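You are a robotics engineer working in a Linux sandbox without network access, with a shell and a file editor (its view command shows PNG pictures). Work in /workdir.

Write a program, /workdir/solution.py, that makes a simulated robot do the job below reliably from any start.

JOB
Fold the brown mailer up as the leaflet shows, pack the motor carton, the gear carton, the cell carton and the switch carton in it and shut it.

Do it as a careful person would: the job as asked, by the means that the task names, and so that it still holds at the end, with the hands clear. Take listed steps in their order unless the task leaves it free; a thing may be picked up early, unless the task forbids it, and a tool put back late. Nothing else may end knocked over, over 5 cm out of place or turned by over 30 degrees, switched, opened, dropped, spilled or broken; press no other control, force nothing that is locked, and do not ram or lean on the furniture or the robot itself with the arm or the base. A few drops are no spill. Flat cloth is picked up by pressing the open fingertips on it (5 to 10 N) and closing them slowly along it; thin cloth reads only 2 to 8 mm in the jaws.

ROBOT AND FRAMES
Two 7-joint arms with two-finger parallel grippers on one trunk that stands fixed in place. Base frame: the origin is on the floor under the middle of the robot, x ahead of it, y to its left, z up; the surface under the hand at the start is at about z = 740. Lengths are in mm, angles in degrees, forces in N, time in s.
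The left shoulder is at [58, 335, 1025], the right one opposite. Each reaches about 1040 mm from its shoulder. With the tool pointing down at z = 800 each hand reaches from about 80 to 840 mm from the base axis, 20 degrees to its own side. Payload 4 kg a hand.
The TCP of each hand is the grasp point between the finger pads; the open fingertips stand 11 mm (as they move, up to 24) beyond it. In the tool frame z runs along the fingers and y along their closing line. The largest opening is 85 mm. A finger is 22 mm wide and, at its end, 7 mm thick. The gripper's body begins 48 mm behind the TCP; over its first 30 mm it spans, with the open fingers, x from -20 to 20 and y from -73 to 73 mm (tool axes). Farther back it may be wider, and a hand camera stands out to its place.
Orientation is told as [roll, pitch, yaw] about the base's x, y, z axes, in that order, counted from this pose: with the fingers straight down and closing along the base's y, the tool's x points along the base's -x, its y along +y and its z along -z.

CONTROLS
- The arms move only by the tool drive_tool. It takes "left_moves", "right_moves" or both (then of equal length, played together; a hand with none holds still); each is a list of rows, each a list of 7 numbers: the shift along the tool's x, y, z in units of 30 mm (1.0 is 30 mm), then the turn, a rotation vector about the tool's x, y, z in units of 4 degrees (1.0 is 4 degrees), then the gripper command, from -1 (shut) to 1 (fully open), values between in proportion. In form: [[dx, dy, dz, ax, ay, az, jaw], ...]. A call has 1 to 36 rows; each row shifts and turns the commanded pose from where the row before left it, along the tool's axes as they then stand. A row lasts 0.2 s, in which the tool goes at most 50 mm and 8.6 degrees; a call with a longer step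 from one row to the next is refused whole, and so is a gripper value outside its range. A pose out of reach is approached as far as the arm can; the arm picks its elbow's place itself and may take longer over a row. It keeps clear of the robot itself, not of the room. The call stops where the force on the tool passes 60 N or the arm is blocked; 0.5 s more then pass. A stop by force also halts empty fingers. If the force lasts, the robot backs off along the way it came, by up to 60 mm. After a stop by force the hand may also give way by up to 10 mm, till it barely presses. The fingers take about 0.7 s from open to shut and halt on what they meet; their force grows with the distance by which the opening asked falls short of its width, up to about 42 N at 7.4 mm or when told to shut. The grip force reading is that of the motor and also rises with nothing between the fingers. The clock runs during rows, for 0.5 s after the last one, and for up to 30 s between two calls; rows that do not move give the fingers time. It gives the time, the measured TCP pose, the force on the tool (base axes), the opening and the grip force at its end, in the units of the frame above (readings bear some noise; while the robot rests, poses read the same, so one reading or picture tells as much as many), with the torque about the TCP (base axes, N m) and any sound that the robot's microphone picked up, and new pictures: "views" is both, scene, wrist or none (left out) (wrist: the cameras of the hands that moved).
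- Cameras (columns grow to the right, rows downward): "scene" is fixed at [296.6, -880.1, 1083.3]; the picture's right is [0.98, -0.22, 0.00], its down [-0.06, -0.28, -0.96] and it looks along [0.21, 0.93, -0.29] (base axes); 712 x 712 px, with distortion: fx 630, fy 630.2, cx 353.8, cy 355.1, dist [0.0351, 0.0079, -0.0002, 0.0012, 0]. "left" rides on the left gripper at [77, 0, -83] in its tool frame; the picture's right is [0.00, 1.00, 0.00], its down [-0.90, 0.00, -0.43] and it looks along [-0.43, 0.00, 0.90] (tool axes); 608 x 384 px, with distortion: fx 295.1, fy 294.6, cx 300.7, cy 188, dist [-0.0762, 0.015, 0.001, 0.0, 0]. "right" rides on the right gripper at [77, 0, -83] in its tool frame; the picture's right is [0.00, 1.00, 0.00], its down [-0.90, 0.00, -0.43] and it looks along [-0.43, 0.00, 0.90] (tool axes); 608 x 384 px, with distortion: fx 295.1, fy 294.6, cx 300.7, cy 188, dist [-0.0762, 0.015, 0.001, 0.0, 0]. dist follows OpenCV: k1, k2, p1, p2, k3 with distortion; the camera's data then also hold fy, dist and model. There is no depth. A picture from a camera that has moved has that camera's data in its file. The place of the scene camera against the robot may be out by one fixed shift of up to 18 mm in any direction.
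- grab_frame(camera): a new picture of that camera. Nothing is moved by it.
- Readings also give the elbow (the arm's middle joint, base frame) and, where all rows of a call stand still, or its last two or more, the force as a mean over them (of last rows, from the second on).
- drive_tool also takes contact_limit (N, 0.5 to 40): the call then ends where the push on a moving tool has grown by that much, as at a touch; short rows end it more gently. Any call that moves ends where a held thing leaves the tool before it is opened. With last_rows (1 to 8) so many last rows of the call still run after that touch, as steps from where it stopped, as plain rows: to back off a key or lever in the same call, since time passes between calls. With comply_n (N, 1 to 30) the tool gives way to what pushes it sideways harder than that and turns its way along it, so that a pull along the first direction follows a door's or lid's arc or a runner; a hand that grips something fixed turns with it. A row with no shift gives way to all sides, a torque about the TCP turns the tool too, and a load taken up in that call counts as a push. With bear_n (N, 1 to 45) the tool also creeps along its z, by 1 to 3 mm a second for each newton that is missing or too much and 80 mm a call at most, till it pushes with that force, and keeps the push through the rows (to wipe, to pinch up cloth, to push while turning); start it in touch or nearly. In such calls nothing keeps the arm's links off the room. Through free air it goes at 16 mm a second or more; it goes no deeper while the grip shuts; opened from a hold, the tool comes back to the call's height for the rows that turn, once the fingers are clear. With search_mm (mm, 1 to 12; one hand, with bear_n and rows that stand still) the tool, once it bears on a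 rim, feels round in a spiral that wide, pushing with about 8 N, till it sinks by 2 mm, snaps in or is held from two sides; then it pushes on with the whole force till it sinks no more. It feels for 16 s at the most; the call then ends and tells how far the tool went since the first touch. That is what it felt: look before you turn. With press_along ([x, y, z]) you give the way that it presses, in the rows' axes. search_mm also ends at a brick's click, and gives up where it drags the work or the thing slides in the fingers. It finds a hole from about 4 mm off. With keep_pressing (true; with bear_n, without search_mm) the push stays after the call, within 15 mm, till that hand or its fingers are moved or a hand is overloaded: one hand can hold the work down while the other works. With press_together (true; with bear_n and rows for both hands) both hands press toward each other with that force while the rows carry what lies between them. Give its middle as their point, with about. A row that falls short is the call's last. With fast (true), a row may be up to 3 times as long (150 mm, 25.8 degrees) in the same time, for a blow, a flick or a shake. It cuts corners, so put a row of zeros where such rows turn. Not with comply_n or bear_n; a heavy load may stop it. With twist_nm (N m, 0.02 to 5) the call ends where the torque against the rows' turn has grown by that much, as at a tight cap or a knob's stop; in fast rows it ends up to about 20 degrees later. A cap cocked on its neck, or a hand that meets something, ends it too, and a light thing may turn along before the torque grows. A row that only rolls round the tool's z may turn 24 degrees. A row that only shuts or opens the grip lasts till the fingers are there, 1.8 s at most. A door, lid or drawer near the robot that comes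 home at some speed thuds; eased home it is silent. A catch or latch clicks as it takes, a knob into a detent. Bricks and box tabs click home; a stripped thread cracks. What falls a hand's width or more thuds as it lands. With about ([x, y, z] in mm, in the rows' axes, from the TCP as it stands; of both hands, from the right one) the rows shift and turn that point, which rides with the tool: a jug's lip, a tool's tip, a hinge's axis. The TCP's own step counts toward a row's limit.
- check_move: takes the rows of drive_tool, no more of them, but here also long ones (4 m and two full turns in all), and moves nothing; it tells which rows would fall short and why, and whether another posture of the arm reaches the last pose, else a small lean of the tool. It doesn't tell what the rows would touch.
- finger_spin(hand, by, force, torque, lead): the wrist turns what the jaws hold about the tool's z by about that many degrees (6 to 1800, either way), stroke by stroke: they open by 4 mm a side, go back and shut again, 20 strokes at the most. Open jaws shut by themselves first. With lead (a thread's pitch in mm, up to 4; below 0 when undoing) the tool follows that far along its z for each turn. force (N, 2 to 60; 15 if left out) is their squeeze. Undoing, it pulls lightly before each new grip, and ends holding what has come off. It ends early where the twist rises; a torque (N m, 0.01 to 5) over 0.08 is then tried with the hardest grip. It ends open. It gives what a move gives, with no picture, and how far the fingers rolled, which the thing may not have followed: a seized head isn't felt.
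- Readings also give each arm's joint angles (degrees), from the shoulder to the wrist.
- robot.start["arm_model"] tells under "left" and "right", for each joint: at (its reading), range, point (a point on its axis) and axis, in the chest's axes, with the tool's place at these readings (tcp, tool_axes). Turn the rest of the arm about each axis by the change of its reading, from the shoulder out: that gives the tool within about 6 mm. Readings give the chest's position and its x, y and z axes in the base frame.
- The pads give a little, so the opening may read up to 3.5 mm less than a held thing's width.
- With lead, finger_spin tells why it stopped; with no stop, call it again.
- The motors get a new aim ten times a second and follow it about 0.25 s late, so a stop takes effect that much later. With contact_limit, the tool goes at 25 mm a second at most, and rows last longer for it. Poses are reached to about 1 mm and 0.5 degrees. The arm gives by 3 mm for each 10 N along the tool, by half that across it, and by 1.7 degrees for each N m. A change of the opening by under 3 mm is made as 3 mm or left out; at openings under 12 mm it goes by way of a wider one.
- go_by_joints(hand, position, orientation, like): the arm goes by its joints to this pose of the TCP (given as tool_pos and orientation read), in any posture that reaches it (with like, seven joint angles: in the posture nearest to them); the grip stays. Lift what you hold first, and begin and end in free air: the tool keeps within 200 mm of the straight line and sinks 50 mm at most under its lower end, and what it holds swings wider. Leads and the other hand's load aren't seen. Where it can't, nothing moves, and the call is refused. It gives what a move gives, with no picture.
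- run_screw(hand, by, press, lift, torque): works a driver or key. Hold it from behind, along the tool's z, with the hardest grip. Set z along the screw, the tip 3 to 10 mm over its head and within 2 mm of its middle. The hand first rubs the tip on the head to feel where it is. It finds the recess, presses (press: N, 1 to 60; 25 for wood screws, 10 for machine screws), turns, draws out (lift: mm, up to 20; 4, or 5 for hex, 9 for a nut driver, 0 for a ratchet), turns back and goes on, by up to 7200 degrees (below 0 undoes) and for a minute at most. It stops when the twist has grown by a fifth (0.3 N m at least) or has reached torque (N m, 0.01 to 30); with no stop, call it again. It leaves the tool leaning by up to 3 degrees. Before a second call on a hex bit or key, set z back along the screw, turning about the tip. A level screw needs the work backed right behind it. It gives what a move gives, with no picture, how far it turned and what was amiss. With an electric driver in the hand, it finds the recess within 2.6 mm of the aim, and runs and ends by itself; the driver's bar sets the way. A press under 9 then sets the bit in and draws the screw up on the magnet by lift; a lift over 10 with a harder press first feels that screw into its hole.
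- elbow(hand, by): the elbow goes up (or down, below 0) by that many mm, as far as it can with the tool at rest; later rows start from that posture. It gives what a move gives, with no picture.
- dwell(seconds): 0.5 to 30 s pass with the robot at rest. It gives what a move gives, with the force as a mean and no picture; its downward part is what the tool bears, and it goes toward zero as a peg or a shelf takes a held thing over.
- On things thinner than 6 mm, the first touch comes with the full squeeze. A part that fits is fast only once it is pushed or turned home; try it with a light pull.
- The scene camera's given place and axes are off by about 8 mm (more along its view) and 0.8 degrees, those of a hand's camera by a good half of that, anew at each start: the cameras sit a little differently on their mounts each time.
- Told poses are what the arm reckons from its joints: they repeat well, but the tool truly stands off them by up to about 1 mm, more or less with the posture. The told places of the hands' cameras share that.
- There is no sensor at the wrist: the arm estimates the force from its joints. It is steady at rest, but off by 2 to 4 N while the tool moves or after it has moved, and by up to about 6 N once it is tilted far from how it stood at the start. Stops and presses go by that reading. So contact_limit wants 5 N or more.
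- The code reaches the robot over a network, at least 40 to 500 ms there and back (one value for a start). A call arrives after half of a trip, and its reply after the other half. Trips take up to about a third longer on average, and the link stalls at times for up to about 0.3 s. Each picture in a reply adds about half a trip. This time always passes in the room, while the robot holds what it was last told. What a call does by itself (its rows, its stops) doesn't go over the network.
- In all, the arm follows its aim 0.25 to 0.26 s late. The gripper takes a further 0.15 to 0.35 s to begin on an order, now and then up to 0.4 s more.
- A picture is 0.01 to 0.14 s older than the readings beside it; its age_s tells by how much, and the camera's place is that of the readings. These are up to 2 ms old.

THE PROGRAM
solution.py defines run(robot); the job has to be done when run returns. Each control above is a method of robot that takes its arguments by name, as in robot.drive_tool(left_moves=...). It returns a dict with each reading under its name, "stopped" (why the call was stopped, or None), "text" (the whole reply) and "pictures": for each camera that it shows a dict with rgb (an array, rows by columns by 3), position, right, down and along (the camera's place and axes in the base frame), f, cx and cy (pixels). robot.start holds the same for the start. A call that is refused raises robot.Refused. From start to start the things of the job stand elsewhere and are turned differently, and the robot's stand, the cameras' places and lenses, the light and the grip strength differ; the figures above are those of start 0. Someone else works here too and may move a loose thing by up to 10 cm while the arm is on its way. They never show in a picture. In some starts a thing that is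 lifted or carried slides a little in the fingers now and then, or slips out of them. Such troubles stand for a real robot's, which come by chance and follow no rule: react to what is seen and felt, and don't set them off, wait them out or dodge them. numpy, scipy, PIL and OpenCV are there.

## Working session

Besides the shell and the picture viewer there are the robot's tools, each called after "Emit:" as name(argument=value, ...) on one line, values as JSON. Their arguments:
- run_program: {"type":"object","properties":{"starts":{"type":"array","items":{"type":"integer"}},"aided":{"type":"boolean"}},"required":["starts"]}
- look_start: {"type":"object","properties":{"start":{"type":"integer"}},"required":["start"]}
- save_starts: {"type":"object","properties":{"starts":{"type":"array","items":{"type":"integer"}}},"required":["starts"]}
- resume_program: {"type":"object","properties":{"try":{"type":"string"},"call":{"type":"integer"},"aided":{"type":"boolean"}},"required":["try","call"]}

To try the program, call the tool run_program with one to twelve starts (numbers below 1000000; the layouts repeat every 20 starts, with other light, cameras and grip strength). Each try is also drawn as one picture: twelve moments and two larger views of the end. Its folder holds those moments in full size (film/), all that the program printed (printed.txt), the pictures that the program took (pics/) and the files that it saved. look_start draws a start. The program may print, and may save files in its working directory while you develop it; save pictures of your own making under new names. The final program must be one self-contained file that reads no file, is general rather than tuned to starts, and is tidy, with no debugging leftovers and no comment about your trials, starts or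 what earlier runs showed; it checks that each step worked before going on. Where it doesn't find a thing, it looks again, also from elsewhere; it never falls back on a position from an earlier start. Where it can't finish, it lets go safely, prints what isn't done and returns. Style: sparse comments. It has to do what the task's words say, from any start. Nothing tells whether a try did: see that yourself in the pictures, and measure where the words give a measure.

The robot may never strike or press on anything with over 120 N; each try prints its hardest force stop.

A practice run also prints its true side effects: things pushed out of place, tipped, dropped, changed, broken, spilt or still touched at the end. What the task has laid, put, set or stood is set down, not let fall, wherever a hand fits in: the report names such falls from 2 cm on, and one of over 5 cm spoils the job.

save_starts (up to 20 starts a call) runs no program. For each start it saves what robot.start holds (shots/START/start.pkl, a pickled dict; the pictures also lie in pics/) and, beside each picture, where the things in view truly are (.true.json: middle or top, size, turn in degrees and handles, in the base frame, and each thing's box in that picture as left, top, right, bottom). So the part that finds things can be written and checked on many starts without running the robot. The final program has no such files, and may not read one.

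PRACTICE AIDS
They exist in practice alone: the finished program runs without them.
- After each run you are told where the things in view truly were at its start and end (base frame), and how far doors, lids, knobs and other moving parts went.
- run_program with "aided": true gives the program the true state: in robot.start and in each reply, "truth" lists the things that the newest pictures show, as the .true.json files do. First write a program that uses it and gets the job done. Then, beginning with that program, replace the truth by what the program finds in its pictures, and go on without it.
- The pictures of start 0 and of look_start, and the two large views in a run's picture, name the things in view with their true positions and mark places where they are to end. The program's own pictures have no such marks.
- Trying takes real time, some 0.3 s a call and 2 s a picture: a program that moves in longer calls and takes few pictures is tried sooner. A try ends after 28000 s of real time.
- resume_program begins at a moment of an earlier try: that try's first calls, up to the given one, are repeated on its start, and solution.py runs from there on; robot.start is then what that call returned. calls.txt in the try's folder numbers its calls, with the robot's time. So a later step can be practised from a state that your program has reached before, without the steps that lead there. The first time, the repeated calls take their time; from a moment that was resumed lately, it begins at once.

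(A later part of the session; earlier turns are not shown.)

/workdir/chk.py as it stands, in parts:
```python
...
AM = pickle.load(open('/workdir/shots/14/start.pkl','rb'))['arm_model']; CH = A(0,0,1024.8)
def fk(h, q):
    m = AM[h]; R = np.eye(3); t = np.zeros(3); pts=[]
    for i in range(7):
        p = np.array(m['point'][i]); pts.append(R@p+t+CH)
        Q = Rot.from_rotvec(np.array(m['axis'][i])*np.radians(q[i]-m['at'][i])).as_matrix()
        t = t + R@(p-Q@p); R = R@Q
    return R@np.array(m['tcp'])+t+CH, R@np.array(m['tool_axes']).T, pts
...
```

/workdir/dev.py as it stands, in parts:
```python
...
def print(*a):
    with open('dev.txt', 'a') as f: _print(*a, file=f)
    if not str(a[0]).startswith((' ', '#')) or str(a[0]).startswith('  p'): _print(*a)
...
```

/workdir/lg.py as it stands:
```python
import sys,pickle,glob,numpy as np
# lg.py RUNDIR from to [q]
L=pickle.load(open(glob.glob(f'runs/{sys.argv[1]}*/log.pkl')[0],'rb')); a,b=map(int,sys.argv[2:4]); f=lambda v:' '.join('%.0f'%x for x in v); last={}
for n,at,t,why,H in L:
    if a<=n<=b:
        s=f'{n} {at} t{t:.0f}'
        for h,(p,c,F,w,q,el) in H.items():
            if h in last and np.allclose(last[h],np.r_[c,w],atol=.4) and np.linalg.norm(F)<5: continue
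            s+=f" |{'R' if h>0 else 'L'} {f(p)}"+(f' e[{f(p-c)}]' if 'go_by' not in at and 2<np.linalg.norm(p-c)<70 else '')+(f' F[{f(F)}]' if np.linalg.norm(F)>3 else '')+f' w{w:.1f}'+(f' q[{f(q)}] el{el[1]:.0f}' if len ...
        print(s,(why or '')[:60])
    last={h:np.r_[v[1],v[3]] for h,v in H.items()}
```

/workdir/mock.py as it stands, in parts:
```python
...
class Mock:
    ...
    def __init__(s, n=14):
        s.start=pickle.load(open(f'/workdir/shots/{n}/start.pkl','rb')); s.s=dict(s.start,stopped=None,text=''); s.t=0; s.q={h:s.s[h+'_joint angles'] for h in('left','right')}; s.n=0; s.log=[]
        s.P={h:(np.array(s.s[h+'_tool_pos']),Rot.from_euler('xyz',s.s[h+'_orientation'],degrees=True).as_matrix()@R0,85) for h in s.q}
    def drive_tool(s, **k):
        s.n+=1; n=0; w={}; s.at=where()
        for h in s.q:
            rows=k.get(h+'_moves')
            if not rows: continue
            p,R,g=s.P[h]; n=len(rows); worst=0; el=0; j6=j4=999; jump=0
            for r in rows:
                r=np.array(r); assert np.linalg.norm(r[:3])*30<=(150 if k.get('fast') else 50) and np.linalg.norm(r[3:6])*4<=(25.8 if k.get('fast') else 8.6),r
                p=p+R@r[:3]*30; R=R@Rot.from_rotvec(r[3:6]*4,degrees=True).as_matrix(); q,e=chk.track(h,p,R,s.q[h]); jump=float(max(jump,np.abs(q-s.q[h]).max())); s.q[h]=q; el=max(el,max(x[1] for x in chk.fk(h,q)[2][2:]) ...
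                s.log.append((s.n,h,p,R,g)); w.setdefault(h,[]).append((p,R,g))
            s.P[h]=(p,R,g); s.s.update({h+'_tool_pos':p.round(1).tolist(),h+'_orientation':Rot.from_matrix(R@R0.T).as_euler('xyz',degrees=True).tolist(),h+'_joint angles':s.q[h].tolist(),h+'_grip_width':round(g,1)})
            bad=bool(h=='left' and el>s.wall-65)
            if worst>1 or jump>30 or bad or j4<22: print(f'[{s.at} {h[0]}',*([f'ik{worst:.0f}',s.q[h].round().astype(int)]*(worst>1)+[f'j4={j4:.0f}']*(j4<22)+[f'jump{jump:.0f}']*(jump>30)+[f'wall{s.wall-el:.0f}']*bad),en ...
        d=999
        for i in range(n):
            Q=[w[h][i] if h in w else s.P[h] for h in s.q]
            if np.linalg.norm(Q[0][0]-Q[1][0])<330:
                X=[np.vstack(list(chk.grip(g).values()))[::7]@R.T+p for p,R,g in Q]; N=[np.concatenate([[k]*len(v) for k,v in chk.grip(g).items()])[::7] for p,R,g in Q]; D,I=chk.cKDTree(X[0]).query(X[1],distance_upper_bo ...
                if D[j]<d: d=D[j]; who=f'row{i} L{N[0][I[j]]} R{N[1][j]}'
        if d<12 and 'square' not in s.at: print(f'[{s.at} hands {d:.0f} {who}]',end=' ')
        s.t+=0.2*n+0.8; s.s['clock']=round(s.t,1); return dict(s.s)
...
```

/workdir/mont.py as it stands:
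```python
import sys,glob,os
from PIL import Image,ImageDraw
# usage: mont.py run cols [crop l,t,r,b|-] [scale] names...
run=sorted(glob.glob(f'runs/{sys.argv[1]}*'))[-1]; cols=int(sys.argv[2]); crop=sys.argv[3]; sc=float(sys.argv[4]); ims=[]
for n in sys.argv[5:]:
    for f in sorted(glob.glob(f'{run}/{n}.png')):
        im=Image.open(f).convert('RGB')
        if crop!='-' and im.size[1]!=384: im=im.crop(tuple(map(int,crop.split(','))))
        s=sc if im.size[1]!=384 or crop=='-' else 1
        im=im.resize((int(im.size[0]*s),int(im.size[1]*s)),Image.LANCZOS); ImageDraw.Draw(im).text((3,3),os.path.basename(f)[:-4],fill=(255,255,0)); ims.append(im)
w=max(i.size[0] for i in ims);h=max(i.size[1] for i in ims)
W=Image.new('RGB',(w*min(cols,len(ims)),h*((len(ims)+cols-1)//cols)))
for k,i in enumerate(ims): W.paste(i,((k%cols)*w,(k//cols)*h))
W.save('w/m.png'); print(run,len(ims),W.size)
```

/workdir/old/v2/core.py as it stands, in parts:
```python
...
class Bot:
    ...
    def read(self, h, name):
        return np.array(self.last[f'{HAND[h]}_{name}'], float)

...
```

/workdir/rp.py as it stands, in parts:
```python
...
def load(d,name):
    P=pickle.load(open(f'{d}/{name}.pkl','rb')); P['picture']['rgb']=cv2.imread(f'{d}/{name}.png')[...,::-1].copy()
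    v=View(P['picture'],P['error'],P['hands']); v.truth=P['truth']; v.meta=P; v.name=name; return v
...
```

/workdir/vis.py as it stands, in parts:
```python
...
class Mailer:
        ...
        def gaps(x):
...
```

```bash
cd /workdir; python3 lg.py 043_start46 28 40 q; tail -4 runs/043_start46/dev.txt; python3 lg.py 043_start48 280 293 q; for s in 41 42 43 44; do echo $s; python3 lg.py 043_start$s 94 112 | grep -E "square:72[0-9]|roll:74[2-8]" | grep -v '[0-9] $'; done
```

```text
28 lift_front:622 t75 |L 469 382 987 e[-1 -3 -13] w0.0 q[-3 18 6 96 -2 67 100] el342 
29 crease_walls:636 t79 |R 332 88 849 F[-1 1 3] w2.8 q[73 41 5 90 22 57 -28] el-66 
30 crease_walls:639 t82 |L 547 123 877 e[-3 -2 -15] w0.0 q[17 45 9 76 -25 72 35] el249 
31 crease_walls:640 t84 |L 516 69 768 e[-6 -1 -3] F[-6 5 23] w0.0 q[26 66 10 55 -22 87 26] el170 
32 crease_walls:640 t86 |L 516 69 767 e[-6 -1 -3] F[-6 6 24] w0.0 q[25 66 10 55 -22 87 26] el170 
33 crease_walls:641 t88 |R 389 47 898 e[-46 32 0] F[-3 -0 2] w3.2 q[61 34 12 90 2 56 3] el-128 |L 516 69 767 F[-5 5 24] w0.0 q[25 66 10 55 -22 87 26] el170 
34 withdraw:947 t96 |R 385 50 948 e[2 -1 -0] w22.8 q[62 30 12 85 3 64 2] el-144 |L 541 72 798 e[-0 -0 -13] w19.2 q[24 66 10 47 -21 94 25] el178 
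35 withdraw:949 t99 |R 385 50 999 e[2 -1 -1] w22.8 q[62 28 11 79 3 73 2] el-159 |L 539 71 986 e[-2 -2 -14] F[0 3 -2] w19.2 q[21 58 -1 29 -14 117 14] el209 
36 withdraw:950 t104 
37 withdraw:950 t109 |R 470 -235 1060 w22.8 q[1 16 -17 85 5 79 72] el-334 
38 look:519 t111 |R 423 -59 1042 w0.0 q[-3 15 -26 100 -25 58 80] el-341 |L 423 261 1042 w0.0 q[-9 12 5 102 -31 76 115] el349 
raising the front and back walls: a hand fell short of its way
  v009 443 70 -112.5 ag 0.64 err [-1.8 -0.9] 0.5 tilt 0 fw=16 bw=31
Not done: raising the front and back walls
end t 114.9 calls 41 clicks 0
280 crease_flaps:885 t700 |L 513 17 890 F[-3 3 -0] w2.8 q[79 50 58 87 -21 55 -61] el11 
281 crease_flaps:886 t702 |L 509 55 891 w3.2 q[48 27 20 112 -16 19 5] el192 
282 crease_flaps:889 t705 |R 539 -242 964 w26.0 q[12 16 13 110 -31 38 59] el-311 
283 crease_flaps:889 t708 |L 492 158 964 w26.0 q[41 12 24 117 -16 28 18] el276 
284 crease_flaps:890 t711 
285 crease_flaps:890 t714 |R 470 -355 1060 F[-2 2 -2] w26.0 q[-0 14 5 88 -1 79 94] el-336 
286 look:519 t716 |R 508 -202 1042 w0.0 q[-6 21 -3 88 -30 74 102] el-350 |L 510 116 1042 w0.0 q[-5 23 -18 87 -24 66 87] el350 
289 look:519 t718 |R 470 -356 1061 w0.0 q[-2 14 3 88 -1 78 95] el-338 |L 469 265 1060 w0.0 q[-0 15 -12 87 3 78 78] el336 
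290 wings_in:907 t724 
291 wings_in:907 t729 |R 610 -179 966 F[-4 3 1] w0.0 q[-1 66 8 31 -46 117 -5] el-343 
292 wings_in:908 t732 |R 602 -168 924 e[16 -39 21] F[-4 3 2] w34.9 q[-8 79 -52 20 3 118 -27] el-397 |L 558 97 904 e[3 34 0] F[1 -2 5] w34.9 q[5 60 12 64 -56 98 -10] el301 
293 withdraw:947 t734 |R 602 -170 926 e[-28 28 -27] F[-5 4 1] w54.7 q[-8 79 -52 20 3 118 -27] el-396 |L 566 110 913 e[-14 -24 -18] F[1 -2 3] w54.7 q[4 60 12 61 -55 100 -11] el309 
41
104 square:727 t268 |R 484 -81 855 e[15 33 -58] w63.2 stopped in row 3 (right hand): the held thing left the tool;
111 roll:748 t295 |R 498 -50 781 e[0 3 6] F[0 3 2] w16.0 stopped in row 10 (right hand): the held thing left the tool
42
104 square:727 t324 |R 481 -87 860 e[14 29 -52] F[2 1 -3] w63.6 |L 493 115 783 w2.7 stopped in row 3 (right hand): the held thing left the tool;
43
104 square:727 t281 |R 493 -132 850 w63.5 stopped in row 3 (right hand): the held thing left the tool;
44
104 square:727 t285 |R 486 -32 848 w63.3 |L 494 160 782 F[2 0 -2] w2.7 stopped in row 3 (right hand): the held thing left the tool;
110 roll:746 t309 |R 498 -8 782 w14.7 stopped in row 8 (right hand): the held thing left the tool;
```

```bash
cd /workdir && sed -n 30,36p runs/043_start46/calls.txt | cut -c1-300; python3 lg.py 043_start49 29 35 q; python3 lg.py 043_start44 29 35 q; python3 mont.py 043_start46 3 - 0.6 'film/0[789]*'; grep -n "^def " chk.py
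```

```text
30 82.0 s drive_tool
31 83.9 s drive_tool
32 85.5 s drive_tool
33 87.9 s drive_tool
34 95.8 s drive_tool
35 99.2 s drive_tool
36 103.8 s go_by_joints
29 crease_walls:636 t74 |R 333 88 847 F[0 2 3] w2.8 q[72 42 4 90 23 57 -29] el-65 
30 crease_walls:639 t76 |L 548 124 878 e[-1 -1 -14] w0.0 q[16 45 9 76 -26 72 36] el251 
31 crease_walls:640 t78 |L 518 70 768 e[-3 -1 -3] F[-4 5 19] w0.0 q[25 66 10 54 -22 88 26] el171 
32 crease_walls:640 t80 |L 518 70 767 e[-3 -1 -3] F[-5 5 25] w0.0 q[25 66 10 55 -22 88 26] el172 
33 crease_walls:641 t82 |R 434 16 903 e[-1 1 5] F[-4 -2 11] w2.8 q[41 36 3 84 -9 63 21] el-173 |L 519 70 767 F[-5 5 24] w0.0 q[25 66 10 55 -22 88 26] el172 
34 crease_walls:642 t86 |R 435 16 903 e[-0 1 5] F[-4 -1 12] w2.8 q[41 36 3 84 -9 63 21] el-174 |L 593 152 928 e[-2 -3 -14] w0.0 q[13 46 9 63 -24 82 34] el268 
35 crease_walls:643 t88 |R 526 -48 854 e[2 0 7] F[1 -3 12] w2.8 q[15 57 -5 60 -22 84 43] el-245 
29 crease_walls:636 t70 |L 321 62 847 w2.7 q[98 36 49 119 -6 36 4] el83 
30 crease_walls:639 t73 |R 536 26 877 e[-1 3 -15] w0.0 q[17 52 -21 64 -4 69 6] el-239 
31 crease_walls:640 t74 |R 505 80 767 e[-4 2 -3] F[-6 -6 20] w0.0 q[30 78 -18 29 -3 96 3] el-132 |L 321 62 847 w3.3 q[98 36 49 119 -6 36 4] el83 
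32 crease_walls:640 t76 |R 505 80 767 e[-4 2 -3] F[-7 -8 25] w0.0 q[30 78 -18 28 -3 96 3] el-132 
33 crease_walls:641 t77 |R 506 81 767 F[-5 -6 25] w0.0 q[30 78 -18 29 -3 96 3] el-132 |L 423 134 903 e[1 -0 5] F[-4 1 10] w3.3 q[48 28 35 103 -24 60 52] el184 
34 crease_walls:642 t80 |R 581 -3 927 e[-2 2 -15] w0.0 q[15 52 -19 53 -4 79 8] el-251 |L 424 134 904 e[1 -0 5] F[-4 1 11] w3.3 q[49 28 35 103 -24 59 52] el184 
35 crease_walls:643 t82 |L 516 199 855 e[3 2 8] F[2 1 11] w2.7 q[15 53 25 73 -35 90 70] el246 
runs/043_start46 3 (1152, 240)
7:def fk(h, q):
14:def ik(h, p, R, q0=None, margin=3):
21:def prism(poly, x0, x1, s=2.5):
33:def cyl(r,z0,z1,s=4): return np.array([(r*np.cos(t),r*np.sin(t),z) for t in np.arange(0,6.283,s/r) for z in np.arange(z0,z1+.1,s)])
35:def tiplen(w):
37:def grip(w):
48:def T(R=np.eye(3),t=(0,0,0)):
50:def hinge(p,ax,a):
52:def panels(J, base=np.eye(4)):
64:def pdist(X,M,poly):
70:def clear(p,R,w,P,lim=10,skip=(),other=None,table=True):
83:def frame(z,x):
85:def world(p,R,C=(480,0),yaw=-90): return A(C[0],C[1],740)+rz(yaw)@p, rz(yaw)@R
87:def jac(h,q):
95:def track(h,p,R,q=None):
```

View /workdir/w/m.png

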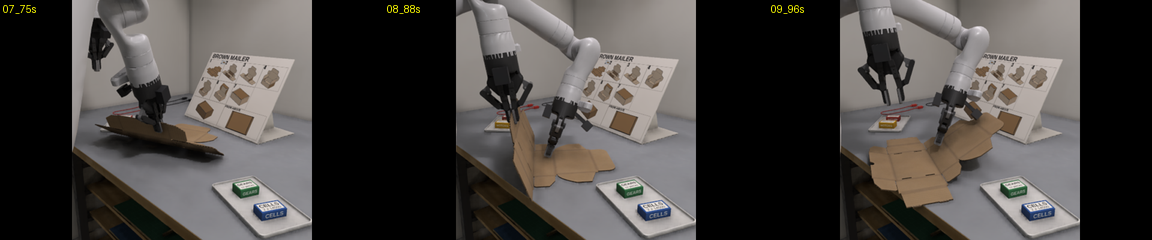

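```bash
cd /workdir && sed -n 1,20p chk.py; sed -n 85,115p chk.py; cat >> chk.py <<'EOF'
def armgap(ql,qr):
    def pts(h,q):
        t,Q,J=fk(h,q); c=[np.array(J[i]) for i in (1,3,5)]+[t-Q[:,2]*70]
        return np.vstack([np.linspace(a,b,22) for a,b in zip(c,c[1:])])
    D=np.linalg.norm(pts('left',ql)[:,None]-pts('right',qr),axis=2); i,j=np.unravel_index(D.argmin(),D.shape); return D.min(),round(i/22,1),round(j/22,1)
EOF
python3 - <<'EOF'
import chk,pickle,glob,numpy as np
for d in sorted(glob.glob('runs/043*')):
    L=pickle.load(open(d+'/log.pkl','rb')); G=sorted((round(g[0]),n,at,g[1],g[2]) for n,at,t,why,H in L for g in [chk.armgap(np.array(H[-1][4]),np.array(H[1][4]))])
    seen=set(); print(d[5:],[(g[0],g[2],float(g[3]),float(g[4])) for g in G if g[0]<140 and not (g[2].split(':')[0] in seen or seen.add(g[2].split(':')[0]))])
EOF
```

```text
import numpy as np, pickle, cv2
from scipy.spatial.transform import Rotation as Rot
from scipy.spatial import cKDTree
from scipy.optimize import least_squares
from lib import A, rx, ry, rz, R0
AM = pickle.load(open('/workdir/shots/14/start.pkl','rb'))['arm_model']; CH = A(0,0,1024.8)
def fk(h, q):
    m = AM[h]; R = np.eye(3); t = np.zeros(3); pts=[]
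    for i in range(7):
        p = np.array(m['point'][i]); pts.append(R@p+t+CH)
        Q = Rot.from_rotvec(np.array(m['axis'][i])*np.radians(q[i]-m['at'][i])).as_matrix()
        t = t + R@(p-Q@p); R = R@Q
    return R@np.array(m['tcp'])+t+CH, R@np.array(m['tool_axes']).T, pts
def ik(h, p, R, q0=None, margin=3):
    m = AM[h]; q0 = np.array(m['at'] if q0 is None else q0, float); rg = np.array(m['range']); lo, hi = rg[:,0]+margin, rg[:,1]-margin
    q0 = np.clip(q0, lo+.1, hi-.1)
    def f(q):
        a, B, _ = fk(h, q); return np.r_[a-p, Rot.from_matrix(R.T@B).as_rotvec()*200, (q-q0)*0.01]
    r = least_squares(f, q0, bounds=(lo,hi), max_nfev=60)
    return r.x, np.linalg.norm(r.fun[:6])
def world(p,R,C=(480,0),yaw=-90): return A(C[0],C[1],740)+rz(yaw)@p, rz(yaw)@R
cs=lambda a:(np.cos(np.radians(a)),np.sin(np.radians(a)))
def jac(h,q):
    m=AM[h]; R=np.eye(3); t=np.zeros(3); ax=[]; pt=[]
    for i in range(7):
        p=np.array(m['point'][i]); a=np.array(m['axis'][i]); ax.append(R@a); pt.append(R@p+t+CH)
        K=np.array([[0,-a[2],a[1]],[a[2],0,-a[0]],[-a[1],a[0],0]]); th=np.radians(q[i]-m['at'][i]); Q=np.eye(3)+np.sin(th)*K+(1-np.cos(th))*K@K
        t=t+R@(p-Q@p); R=R@Q
    P=R@np.array(m['tcp'])+t+CH; ax=np.array(ax)
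    return P,R@np.array(m['tool_axes']).T,np.r_[np.cross(ax,P-np.array(pt)).T,ax.T*200]*np.pi/180
def track(h,p,R,q=None):
    m=AM[h]; q=np.array(m['at'] if q is None else q,float); rg=np.array(m['range']); mid=rg.mean(1); half=(rg[:,1]-rg[:,0])/2
    for it in range(150):
        P,B,J=jac(h,q); e=np.r_[p-P,Rot.from_matrix(R@B.T).as_rotvec()*200]; n=np.linalg.norm(e)
        if n<0.3 and it>8: break
        x=(q-mid)/half; Wt=np.diag(np.maximum(1-x**8,0.002)); Ji=Wt@J.T@np.linalg.inv(J@Wt@J.T+0.05*np.eye(6))
        q=np.clip(q+Ji@(e*min(1,15/max(n,1e-9)))+(np.eye(7)-np.linalg.pinv(J)@J)@(-4*x**7),rg[:,0],rg[:,1])
    return q,n
043_start41 [(118, 'roll:748', 1.9, 1.4), (126, 'crease_walls:640', 0.6, 2.0)]
043_start42 [(116, 'roll:751', 1.9, 1.4), (125, 'crease_walls:640', 0.6, 2.0)]
043_start43 [(75, 'roll:748', 1.4, 2.1)]
043_start44 [(97, 'roll:748', 2.1, 1.4), (139, 'tuck_in:936', 3.0, 3.0)]
043_start45 [(84, 'roll:748', 1.4, 2.0)]
043_start46 [(89, 'crease_walls:640', 0.6, 2.0), (123, 'withdraw:947', 1.0, 2.2)]
043_start48 [(96, 'roll:748', 1.4, 2.1)]
043_start49 [(88, 'crease_walls:640', 0.6, 2.0), (91, 'roll:748', 2.0, 1.4)]
```

```bash
cd /workdir && python3 - <<'EOF'
s=open('mock.py').read()
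s=s.replace("s.log.append((s.n,h,p,R,g)); w.setdefault(h,[]).append((p,R,g))","s.log.append((s.n,h,p,R,g)); w.setdefault(h,[]).append((p,R,g)); qs.setdefault(h,[]).append(q)")
s=s.replace("s.n+=1; n=0; w={};","s.n+=1; n=0; w={}; qs={};")
s=s.replace("        if d<12 and","        G=min(chk.armgap(*[qs[h][i] if h in qs else s.q[h] for h in s.q]) for i in {*range(0,n,3),n-1}); s.gaps.append((s.at,G[0]))\n        if G[0]<125: print(f'[{s.at} arms {G[0]:.0f}]',end=' ')\n        if d<12 and")
s=s.replace("s.n=0; s.log=[]","s.n=0; s.log=[]; s.gaps=[]; s.worst=[]")
s=s.replace("            bad=bool(","            s.worst.append((s.at,h,worst,j4,el,j6,jump))\n            bad=bool(")
open('mock.py','w').write(s)
EOF
cat > w/scan.py <<'EOF'
import sys; sys.path.insert(0,'/workdir')
from mock import *
import io,contextlib
src=''.join(open('/workdir/'+f).read() for f in('core.py','vis.py','st.py'))
def trial(fn,args,x,y,yaw,subs=(),m0=None):
    t=src
    for a,b in subs: assert a in t,a; t=t.replace(a,b)
    g={}; exec(compile(t,'s','exec'),g); g['Bot'].view=lambda b,h:None; g['Bot'].check_grip=lambda *a:None; g['Mailer'].see=lambda m,v:True
    r=Mock(14); r.wall=max(500,y+545); b=g['Bot'](r); b.home=g['Frame'](*b.home.o[:1],y,-90); m=g['Mailer'](g['Frame'](*(m0 or (x,y,yaw)))); m.angles['outer',1]=m.angles['outer',-1]=42
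    with contextlib.redirect_stdout(io.StringIO()):
        g['park'](b,1,-1); g[fn](b,m,*args)
    G=min(r.gaps,key=lambda a:a[1]); W=r.worst
    ik=max(W,key=lambda w:w[2]); j4=min(W,key=lambda w:w[3]); el=max(w[4] for w in W if w[1]=='left'); jp=max(W,key=lambda w:w[6])
    return f"gap{G[1]:.0f}@{G[0].split(':')[1]} ik{ik[2]:.0f} j4={j4[3]:.0f}{j4[1][0]} wall{r.wall-el:.0f} jump{jp[6]:.0f}"
EOF
cat > w/s1.py <<'EOF'
from scan import *
for fn,h in (('lock_first',1),('lock_second',-1)):
  for inw in (6,-15,-30,-45):
    print(fn,inw,*[f'| y{y} '+trial(fn,(h,),485,y,-90,[("(228, 150, 45, 0))[0], 6)",f"(228, 150, 45, 0))[0], {inw})")]) for y in (-45,15,75)],flush=True)
EOF
cd w && time python3 s1.py
```

```text
lock_first 6 | y-45 gap28@751 ik0 j4=93r wall61 jump15 | y15 gap49@751 ik0 j4=85r wall120 jump22 | y75 gap88@751 ik5 j4=75r wall163 jump19
lock_first -15 | y-45 gap28@751 ik0 j4=93r wall61 jump15 | y15 gap49@751 ik0 j4=85r wall120 jump22 | y75 gap88@751 ik5 j4=75r wall163 jump19
lock_first -30 | y-45 gap28@751 ik0 j4=93r wall61 jump15 | y15 gap49@751 ik0 j4=85r wall120 jump22 | y75 gap88@751 ik5 j4=75r wall163 jump19
lock_first -45 | y-45 gap28@751 ik0 j4=93r wall61 jump15 | y15 gap49@751 ik0 j4=85r wall120 jump22 | y75 gap149@751 ik0 j4=72r wall163 jump19
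lock_second 6 | y-45 gap67@751 ik0 j4=80l wall77 jump8 | y15 gap39@751 ik0 j4=89l wall77 jump6 | y75 gap25@751 ik0 j4=97l wall77 jump6
lock_second -15 | y-45 gap67@751 ik0 j4=80l wall77 jump8 | y15 gap39@751 ik0 j4=89l wall77 jump6 | y75 gap25@751 ik0 j4=97l wall77 jump6
lock_second -30 | y-45 gap67@751 ik0 j4=80l wall25 jump8 | y15 gap39@751 ik0 j4=89l wall77 jump7 | y75 gap25@751 ik0 j4=97l wall77 jump6
lock_second -45 | y-45 gap67@751 ik0 j4=80l wall-28 jump8 | y15 gap39@751 ik0 j4=89l wall23 jump8 | y75 gap25@751 ik0 j4=97l wall74 jump7
real	0m41.404s
user	0m41.177s
sys	0m0.113s
```

```bash
cd /workdir && python3 lg.py 043_start41 102 114 q | cut -c1-200; python3 lg.py 043_start43 107 112 q | cut -c1-220; python3 lg.py 043_start43 126 138 q | cut -c1-220; python3 -c "
import chk,numpy as np
print(chk.AM['right']['range']); print(np.round(chk.fk('right',np.zeros(7))[2]),chk.fk('right',np.zeros(7))[0])"
```

```text
102 square:725 t265 |R 498 -53 812 F[-3 -1 19] w66.0 q[6 48 -39 94 33 46 34] el-304 |L 492 120 782 w34.5 q[8 52 -46 128 114 58 -141] el291 
103 square:726 t267 |R 498 -53 812 F[-2 -1 19] w66.0 q[6 48 -39 94 33 46 34] el-304 |L 491 118 782 w3.2 q[8 52 -46 127 113 58 -141] el289 
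104 square:727 t268 |R 484 -81 855 e[15 33 -58] w63.2 q[1 43 -42 95 29 51 38] el-332 stopped in row 3 (right hand): the held thing left the tool;
105 square:727 t269 |L 491 118 782 w2.8 q[8 52 -46 127 113 58 -141] el289 
106 roll:741 t278 
107 roll:742 t280 |R 499 -159 794 w0.0 q[4 54 20 106 -74 71 -110] el-311 
108 roll:743 t283 |R 498 -87 812 w50.5 q[7 55 14 107 -81 73 -109] el-295 
109 roll:744 t290 |R 497 -43 778 w31.5 q[63 57 54 90 -49 60 -175] el-15 
110 roll:746 t292 |R 498 -49 782 w15.5 q[61 55 52 93 -52 58 -170] el-30 
111 roll:748 t295 |R 498 -50 781 e[0 3 6] F[0 3 2] w16.0 q[66 60 58 89 -50 64 -175] el0 stopped in row 10 (right hand): the held thing left the tool
112 roll:748 t298 |R 498 -52 779 e[0 2 4] F[0 3 4] w16.5 q[72 71 74 84 -56 75 -175] el47 
113 roll:751 t301 |R 498 -52 779 e[0 2 4] F[0 3 4] w16.5 q[72 71 74 84 -56 75 -175] el47 
114 roll:751 t302 |R 498 -52 775 e[0 1 2] w15.2 q[71 70 73 86 -58 74 -173] el42 stopped in row 4 (right hand): the held thing left the tool;
107 roll:742 t294 |R 508 -214 793 w0.0 q[5 58 32 101 -73 84 -108] el-303 
108 roll:743 t297 |R 505 -142 812 F[-1 -3 -1] w50.5 q[8 58 27 103 -79 86 -108] el-285 
109 roll:744 t304 |R 503 -98 777 w31.5 q[59 55 53 95 -50 57 -166] el-35 
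110 roll:746 t306 |R 502 -105 782 w18.2 q[56 53 52 98 -52 56 -161] el-54 
111 roll:748 t312 |R 504 -108 779 e[1 1 4] F[-2 -0 7] w19.4 q[67 64 65 89 -46 66 -174] el19 
112 roll:753 t314 |R 504 -108 845 w39.9 q[62 51 62 94 -49 66 -164] el-44 
126 roll:741 t376 
127 roll:742 t378 |L 489 171 794 w0.0 q[3 53 21 112 -78 70 -106] el318 
128 roll:743 t381 |L 493 98 812 w50.5 q[6 54 15 112 -85 72 -105] el301 
129 roll:744 t387 |L 495 54 778 w31.5 q[65 59 58 92 -53 62 -175] el5 
130 roll:746 t390 |L 495 61 782 w18.2 q[62 56 57 95 -56 60 -170] el21 
131 roll:748 t398 |L 495 63 780 e[1 -1 5] F[1 -4 8] w18.6 q[71 98 114 83 -86 111 -169] el-58 
132 roll:753 t399 |L 494 64 845 w39.9 q[71 78 100 92 -78 100 -160] el-56 
133 roll:755 t401 |L 495 64 847 w0.0 q[71 78 101 91 -77 100 -160] el-55 
134 roll:756 t402 |L 496 64 832 w0.0 q[71 79 100 92 -79 99 -160] el-57 
135 roll:756 t403 |L 495 63 825 e[0 -1 -7] F[-3 -1 15] w0.0 q[71 80 99 92 -79 98 -160] el-58 
136 roll:757 t405 |L 459 152 932 e[-0 1 -9] w0.0 q[70 65 106 100 -63 100 -148] el-27 
137 leave_side:709 t407 |R 454 -179 905 w40.3 q[-13 26 -59 135 95 40 -118] el-379 
138 lock_second:777 t418 
[[-175.0, 175.0], [-126.0, 126.0], [-175.0, 175.0], [2.0, 145.0], [-175.0, 175.0], [-117.0, 117.0], [-175.0, 175.0]]
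[[  60. -330.  896.]
 [  60. -335. 1025.]
 [  60. -342. 1235.]
 [  60. -335. 1446.]
 [  60. -329. 1654.]
 [  60. -329. 1760.]
 [  60. -329. 1927.]] [  60.  -328.8 2069.4]
```

```bash
cd /workdir && wc -l core.py vis.py st.py dev.py && cat core.py
```

```text
  226 core.py
  235 vis.py
  523 st.py
  109 dev.py
 1093 total
"""Folds the mailer blank into a box, packs the four cartons in it and shuts it.

A pose is (place, axes, opening). A hand h is 1 for the right and -1 for the left. The mailer's frame lies on
the table under the middle of its floor, with x to its right and y toward its lid.
"""
import re
from collections import defaultdict

import cv2
import numpy as np
from scipy.optimize import least_squares
from scipy.spatial.transform import Rotation as Rot

HAND = {1: 'right', -1: 'left'}
DOWN = np.diag([-1.0, 1.0, -1.0])
WAIT = [(None, None, None)]
TABLE = 740


class Failed(Exception):
    pass


def A(*v):
    return np.array(v, float)


def cs(a):
    return np.cos(np.radians(a)), np.sin(np.radians(a))


def rx(a):
    c, s = cs(a)
    return A((1, 0, 0), (0, c, -s), (0, s, c))


def ry(a):
    c, s = cs(a)
    return A((c, 0, s), (0, 1, 0), (-s, 0, c))


def rz(a):
    c, s = cs(a)
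    return A((c, -s, 0), (s, c, 0), (0, 0, 1))


def axes(z, x):
    z = A(*z) / np.linalg.norm(z)
    x = A(*x) - z * (A(*x) @ z)
    x /= np.linalg.norm(x)
    return np.c_[x, np.cross(z, x), z]


def tip_length(w):
    return np.sqrt(57.5 ** 2 - (w / 2 - 5.7) ** 2) - 33


def tip(p, R, w=0, side=None):
    """Pose that puts the middle of the fingertips, or the pad's end on the given side, at p."""
    q = A(*p) - tip_length(w) * R[:, 2]
    if side is not None:
        q -= R[:, 1] * np.sign(R[:, 1] @ A(*side)) * w / 2
    return q, R, w


def shifted(pose, *d, w=None):
    return pose[0] + A(*d), pose[1], pose[2] if w is None else w


def backed(pose, d, w=None):
    return shifted(pose, *(-d * pose[1][:, 2]), w=w)


def turned(pose, R, about):
    return A(*about) + R @ (pose[0] - A(*about)), R @ pose[1], pose[2]


class Frame:
    """A frame on the table. Called with poses in it, it gives them in the base frame."""

    def __init__(self, x, y, yaw, z=TABLE):
        self.o, self.yaw, self.M = A(x, y, z), yaw, rz(yaw)

    def __call__(self, *way):
        return [(self.o + self.M @ p, self.M @ R, w) for p, R, w in way]

    def place(self, p):
        return self.o + np.asarray(p) @ self.M.T

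    def local(self, p):
        return (np.asarray(p) - self.o) @ self.M

    def near(self, other, mm, degrees):
        return np.linalg.norm(self.o - other.o) < mm and abs(self.yaw - other.yaw) < degrees

    def toward(self, other, n, pivot=(0, 110, 0)):
        """Frames from this one to the other, in which the pivot goes straight."""
        for t in np.linspace(0, 1, n):
            yaw = self.yaw + t * (other.yaw - self.yaw)
            x, y, z = (1 - t) * self.place(pivot) + t * other.place(pivot) - rz(yaw) @ pivot
            yield Frame(x, y, yaw, z)


class Bot:
    def __init__(self, robot):
        self.robot, self.last, self.clicks = robot, robot.start, 0
        self.home = Frame(490, 0, -90)
        self.camera_error = {h: np.zeros(6) for h in HAND}
        self.pose = {h: (*self.measured(h), min(self.width(h), 85)) for h in HAND}

    def call(self, control, **arguments):
        try:
            self.last = {**self.last, **getattr(self.robot, control)(**arguments)}
        except self.robot.Refused as why:
            self.sync(HAND)
            raise Failed(why)
        self.clicks += ''.join(re.findall('heard.*', self.last['text'])).count('click')
        return self.last

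    def measured(self, h):
        turn = Rot.from_euler('xyz', self.last[HAND[h] + '_orientation'], degrees=True)
        return A(*self.last[HAND[h] + '_tool_pos']), turn.as_matrix() @ DOWN

    def width(self, h):
        return float(self.last[HAND[h] + '_grip_width'])

    def check_grip(self, h, what, least, most):
        if not least <= self.width(h) <= most:
            raise Failed(f'{what} is not in the {HAND[h]} hand')

    def sync(self, hands):
        for h in hands:
            self.pose[h] = *self.measured(h), self.pose[h][2]

    def steps(self, ways, v, turn):
        now, out = {h: self.pose[h] for h in ways}, []
        for k in range(max(map(len, ways.values()))):
            to = {h: tuple(b if a is None else a for a, b in zip(way[min(k, len(way) - 1)], now[h]))
                  for h, way in ways.items()}
            rv = {h: Rot.from_matrix(now[h][1].T @ to[h][1]).as_rotvec() for h in ways}
            n = int(np.ceil(max(max(np.linalg.norm(to[h][0] - now[h][0]) / v,
                                    np.degrees(np.linalg.norm(rv[h])) / turn, 1e-3) for h in ways)))
            for t in np.arange(1, n + 1) / n:
                out.append({h: (now[h][0] + t * (to[h][0] - now[h][0]),
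                                now[h][1] @ Rot.from_rotvec(t * rv[h]).as_matrix(),
                                now[h][2] + t * (to[h][2] - now[h][2])) for h in ways})
            now = to
        return out

    def send(self, steps, **options):
        rows = defaultdict(list)
        for step in steps:
            for h, (p, R, w) in step.items():
                q, Q, _ = self.pose[h]
                turn = Rot.from_matrix(Q.T @ R).as_rotvec(degrees=True)
                row = np.r_[Q.T @ (p - q) / 30, turn / 4, np.clip(w / 42.5 - 1, -1, 1)]
                rows[HAND[h] + '_moves'].append(row.tolist())
                self.pose[h] = p, R, w
        return self.call('drive_tool', **rows, **options)['stopped']

    def go(self, h, way=None, v=45, turn=8.5, **options):
        """Follows one hand's way, or a dict of ways, by v mm and turn degrees a row. False if a touch ended it."""
        ways = h if way is None else {h: way}
        todo, stops = self.steps(ways, v, turn), 0
        while todo:
            why = self.send(todo[:36], **options)
            if not why:
                todo = todo[36:]
                if any(np.linalg.norm(self.measured(h)[0] - self.pose[h][0]) > 40 for h in ways):
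                    self.sync(ways)
                    raise Failed('a hand fell short of its way')
                continue
            self.sync(HAND)
            row, stops = re.search(r'row (\d+)', why), stops + 1
            if stops > 4 or not row or not re.search('left the tool|blocked', why):
                if 'contact_limit' in options:
                    return False
                raise Failed(why)
            todo = todo[min(int(row.group(1)), len(todo)) - 1:]
            todo = self.steps({h: [step[h] for step in todo] for h in ways}, v * 1.05, 8.55)
        if 'bear_n' in options:
            self.sync(ways)
        return True

    def by(self, h, *d, w=None):
        return [shifted(self.pose[h], *d, w=w)]

    def posture(self, h, p, R, inward):
        """Joint angles for a pose, with the upper arm turned in by so much and the wrist unflipped."""
        model, chest = self.robot.start['arm_model'][HAND[h]], A(*self.robot.start['chest position'])

        def tool(q):
            Q, t = np.eye(3), chest
            for point, axis, angle in zip(model['point'], model['axis'], np.radians(q - model['at'])):
                J = Rot.from_rotvec(A(*axis) * angle).as_matrix()
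                t, Q = t + Q @ (point - J @ point), Q @ J
            return Q @ model['tcp'] + t, Q @ np.transpose(model['tool_axes'])

        def miss(rest, p, R):
            t, Q = tool(np.r_[inward, rest])
            return np.r_[t - p, 200 * Rot.from_matrix(R.T @ Q).as_rotvec()]

        q = A(inward, 35, -15, 90, 10, 60, 70)
        p0, R0 = tool(q)
        turn = Rot.from_matrix(R0.T @ R).as_rotvec()
        for t in (0.25, 0.5, 0.75, 1):
            aim = p0 + t * (p - p0), R0 @ Rot.from_rotvec(t * turn).as_matrix()
            q[1:] = least_squares(miss, q[1:], args=aim, max_nfev=8).x
        return (q + 180) % 360 - 180

    def swing(self, h, F, pose, inward=0):
        """Goes to a pose in free air by the joints, so that the elbow stays up and off the room's walls."""
        (p, R, _), = F(pose)
        angles = Rot.from_matrix(R @ DOWN.T).as_euler('xyz', degrees=True)
        self.call('go_by_joints', hand=HAND[h], position=p.tolist(), orientation=angles.tolist(),
                  like=self.posture(h, p, R, inward).tolist())
        self.sync(HAND if self.last['stopped'] else [h])
        if np.linalg.norm(self.pose[h][0] - p) > 15:
            raise Failed(self.last['stopped'] or 'a hand fell short of its place')

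    def wait(self, seconds):
        self.call('dwell', seconds=seconds)

    def view(self, h):
        picture = self.call('grab_frame', camera=HAND[h])['pictures'][HAND[h]]
        return View(picture, self.camera_error[h], [(*self.measured(g), self.width(g)) for g in HAND])
```

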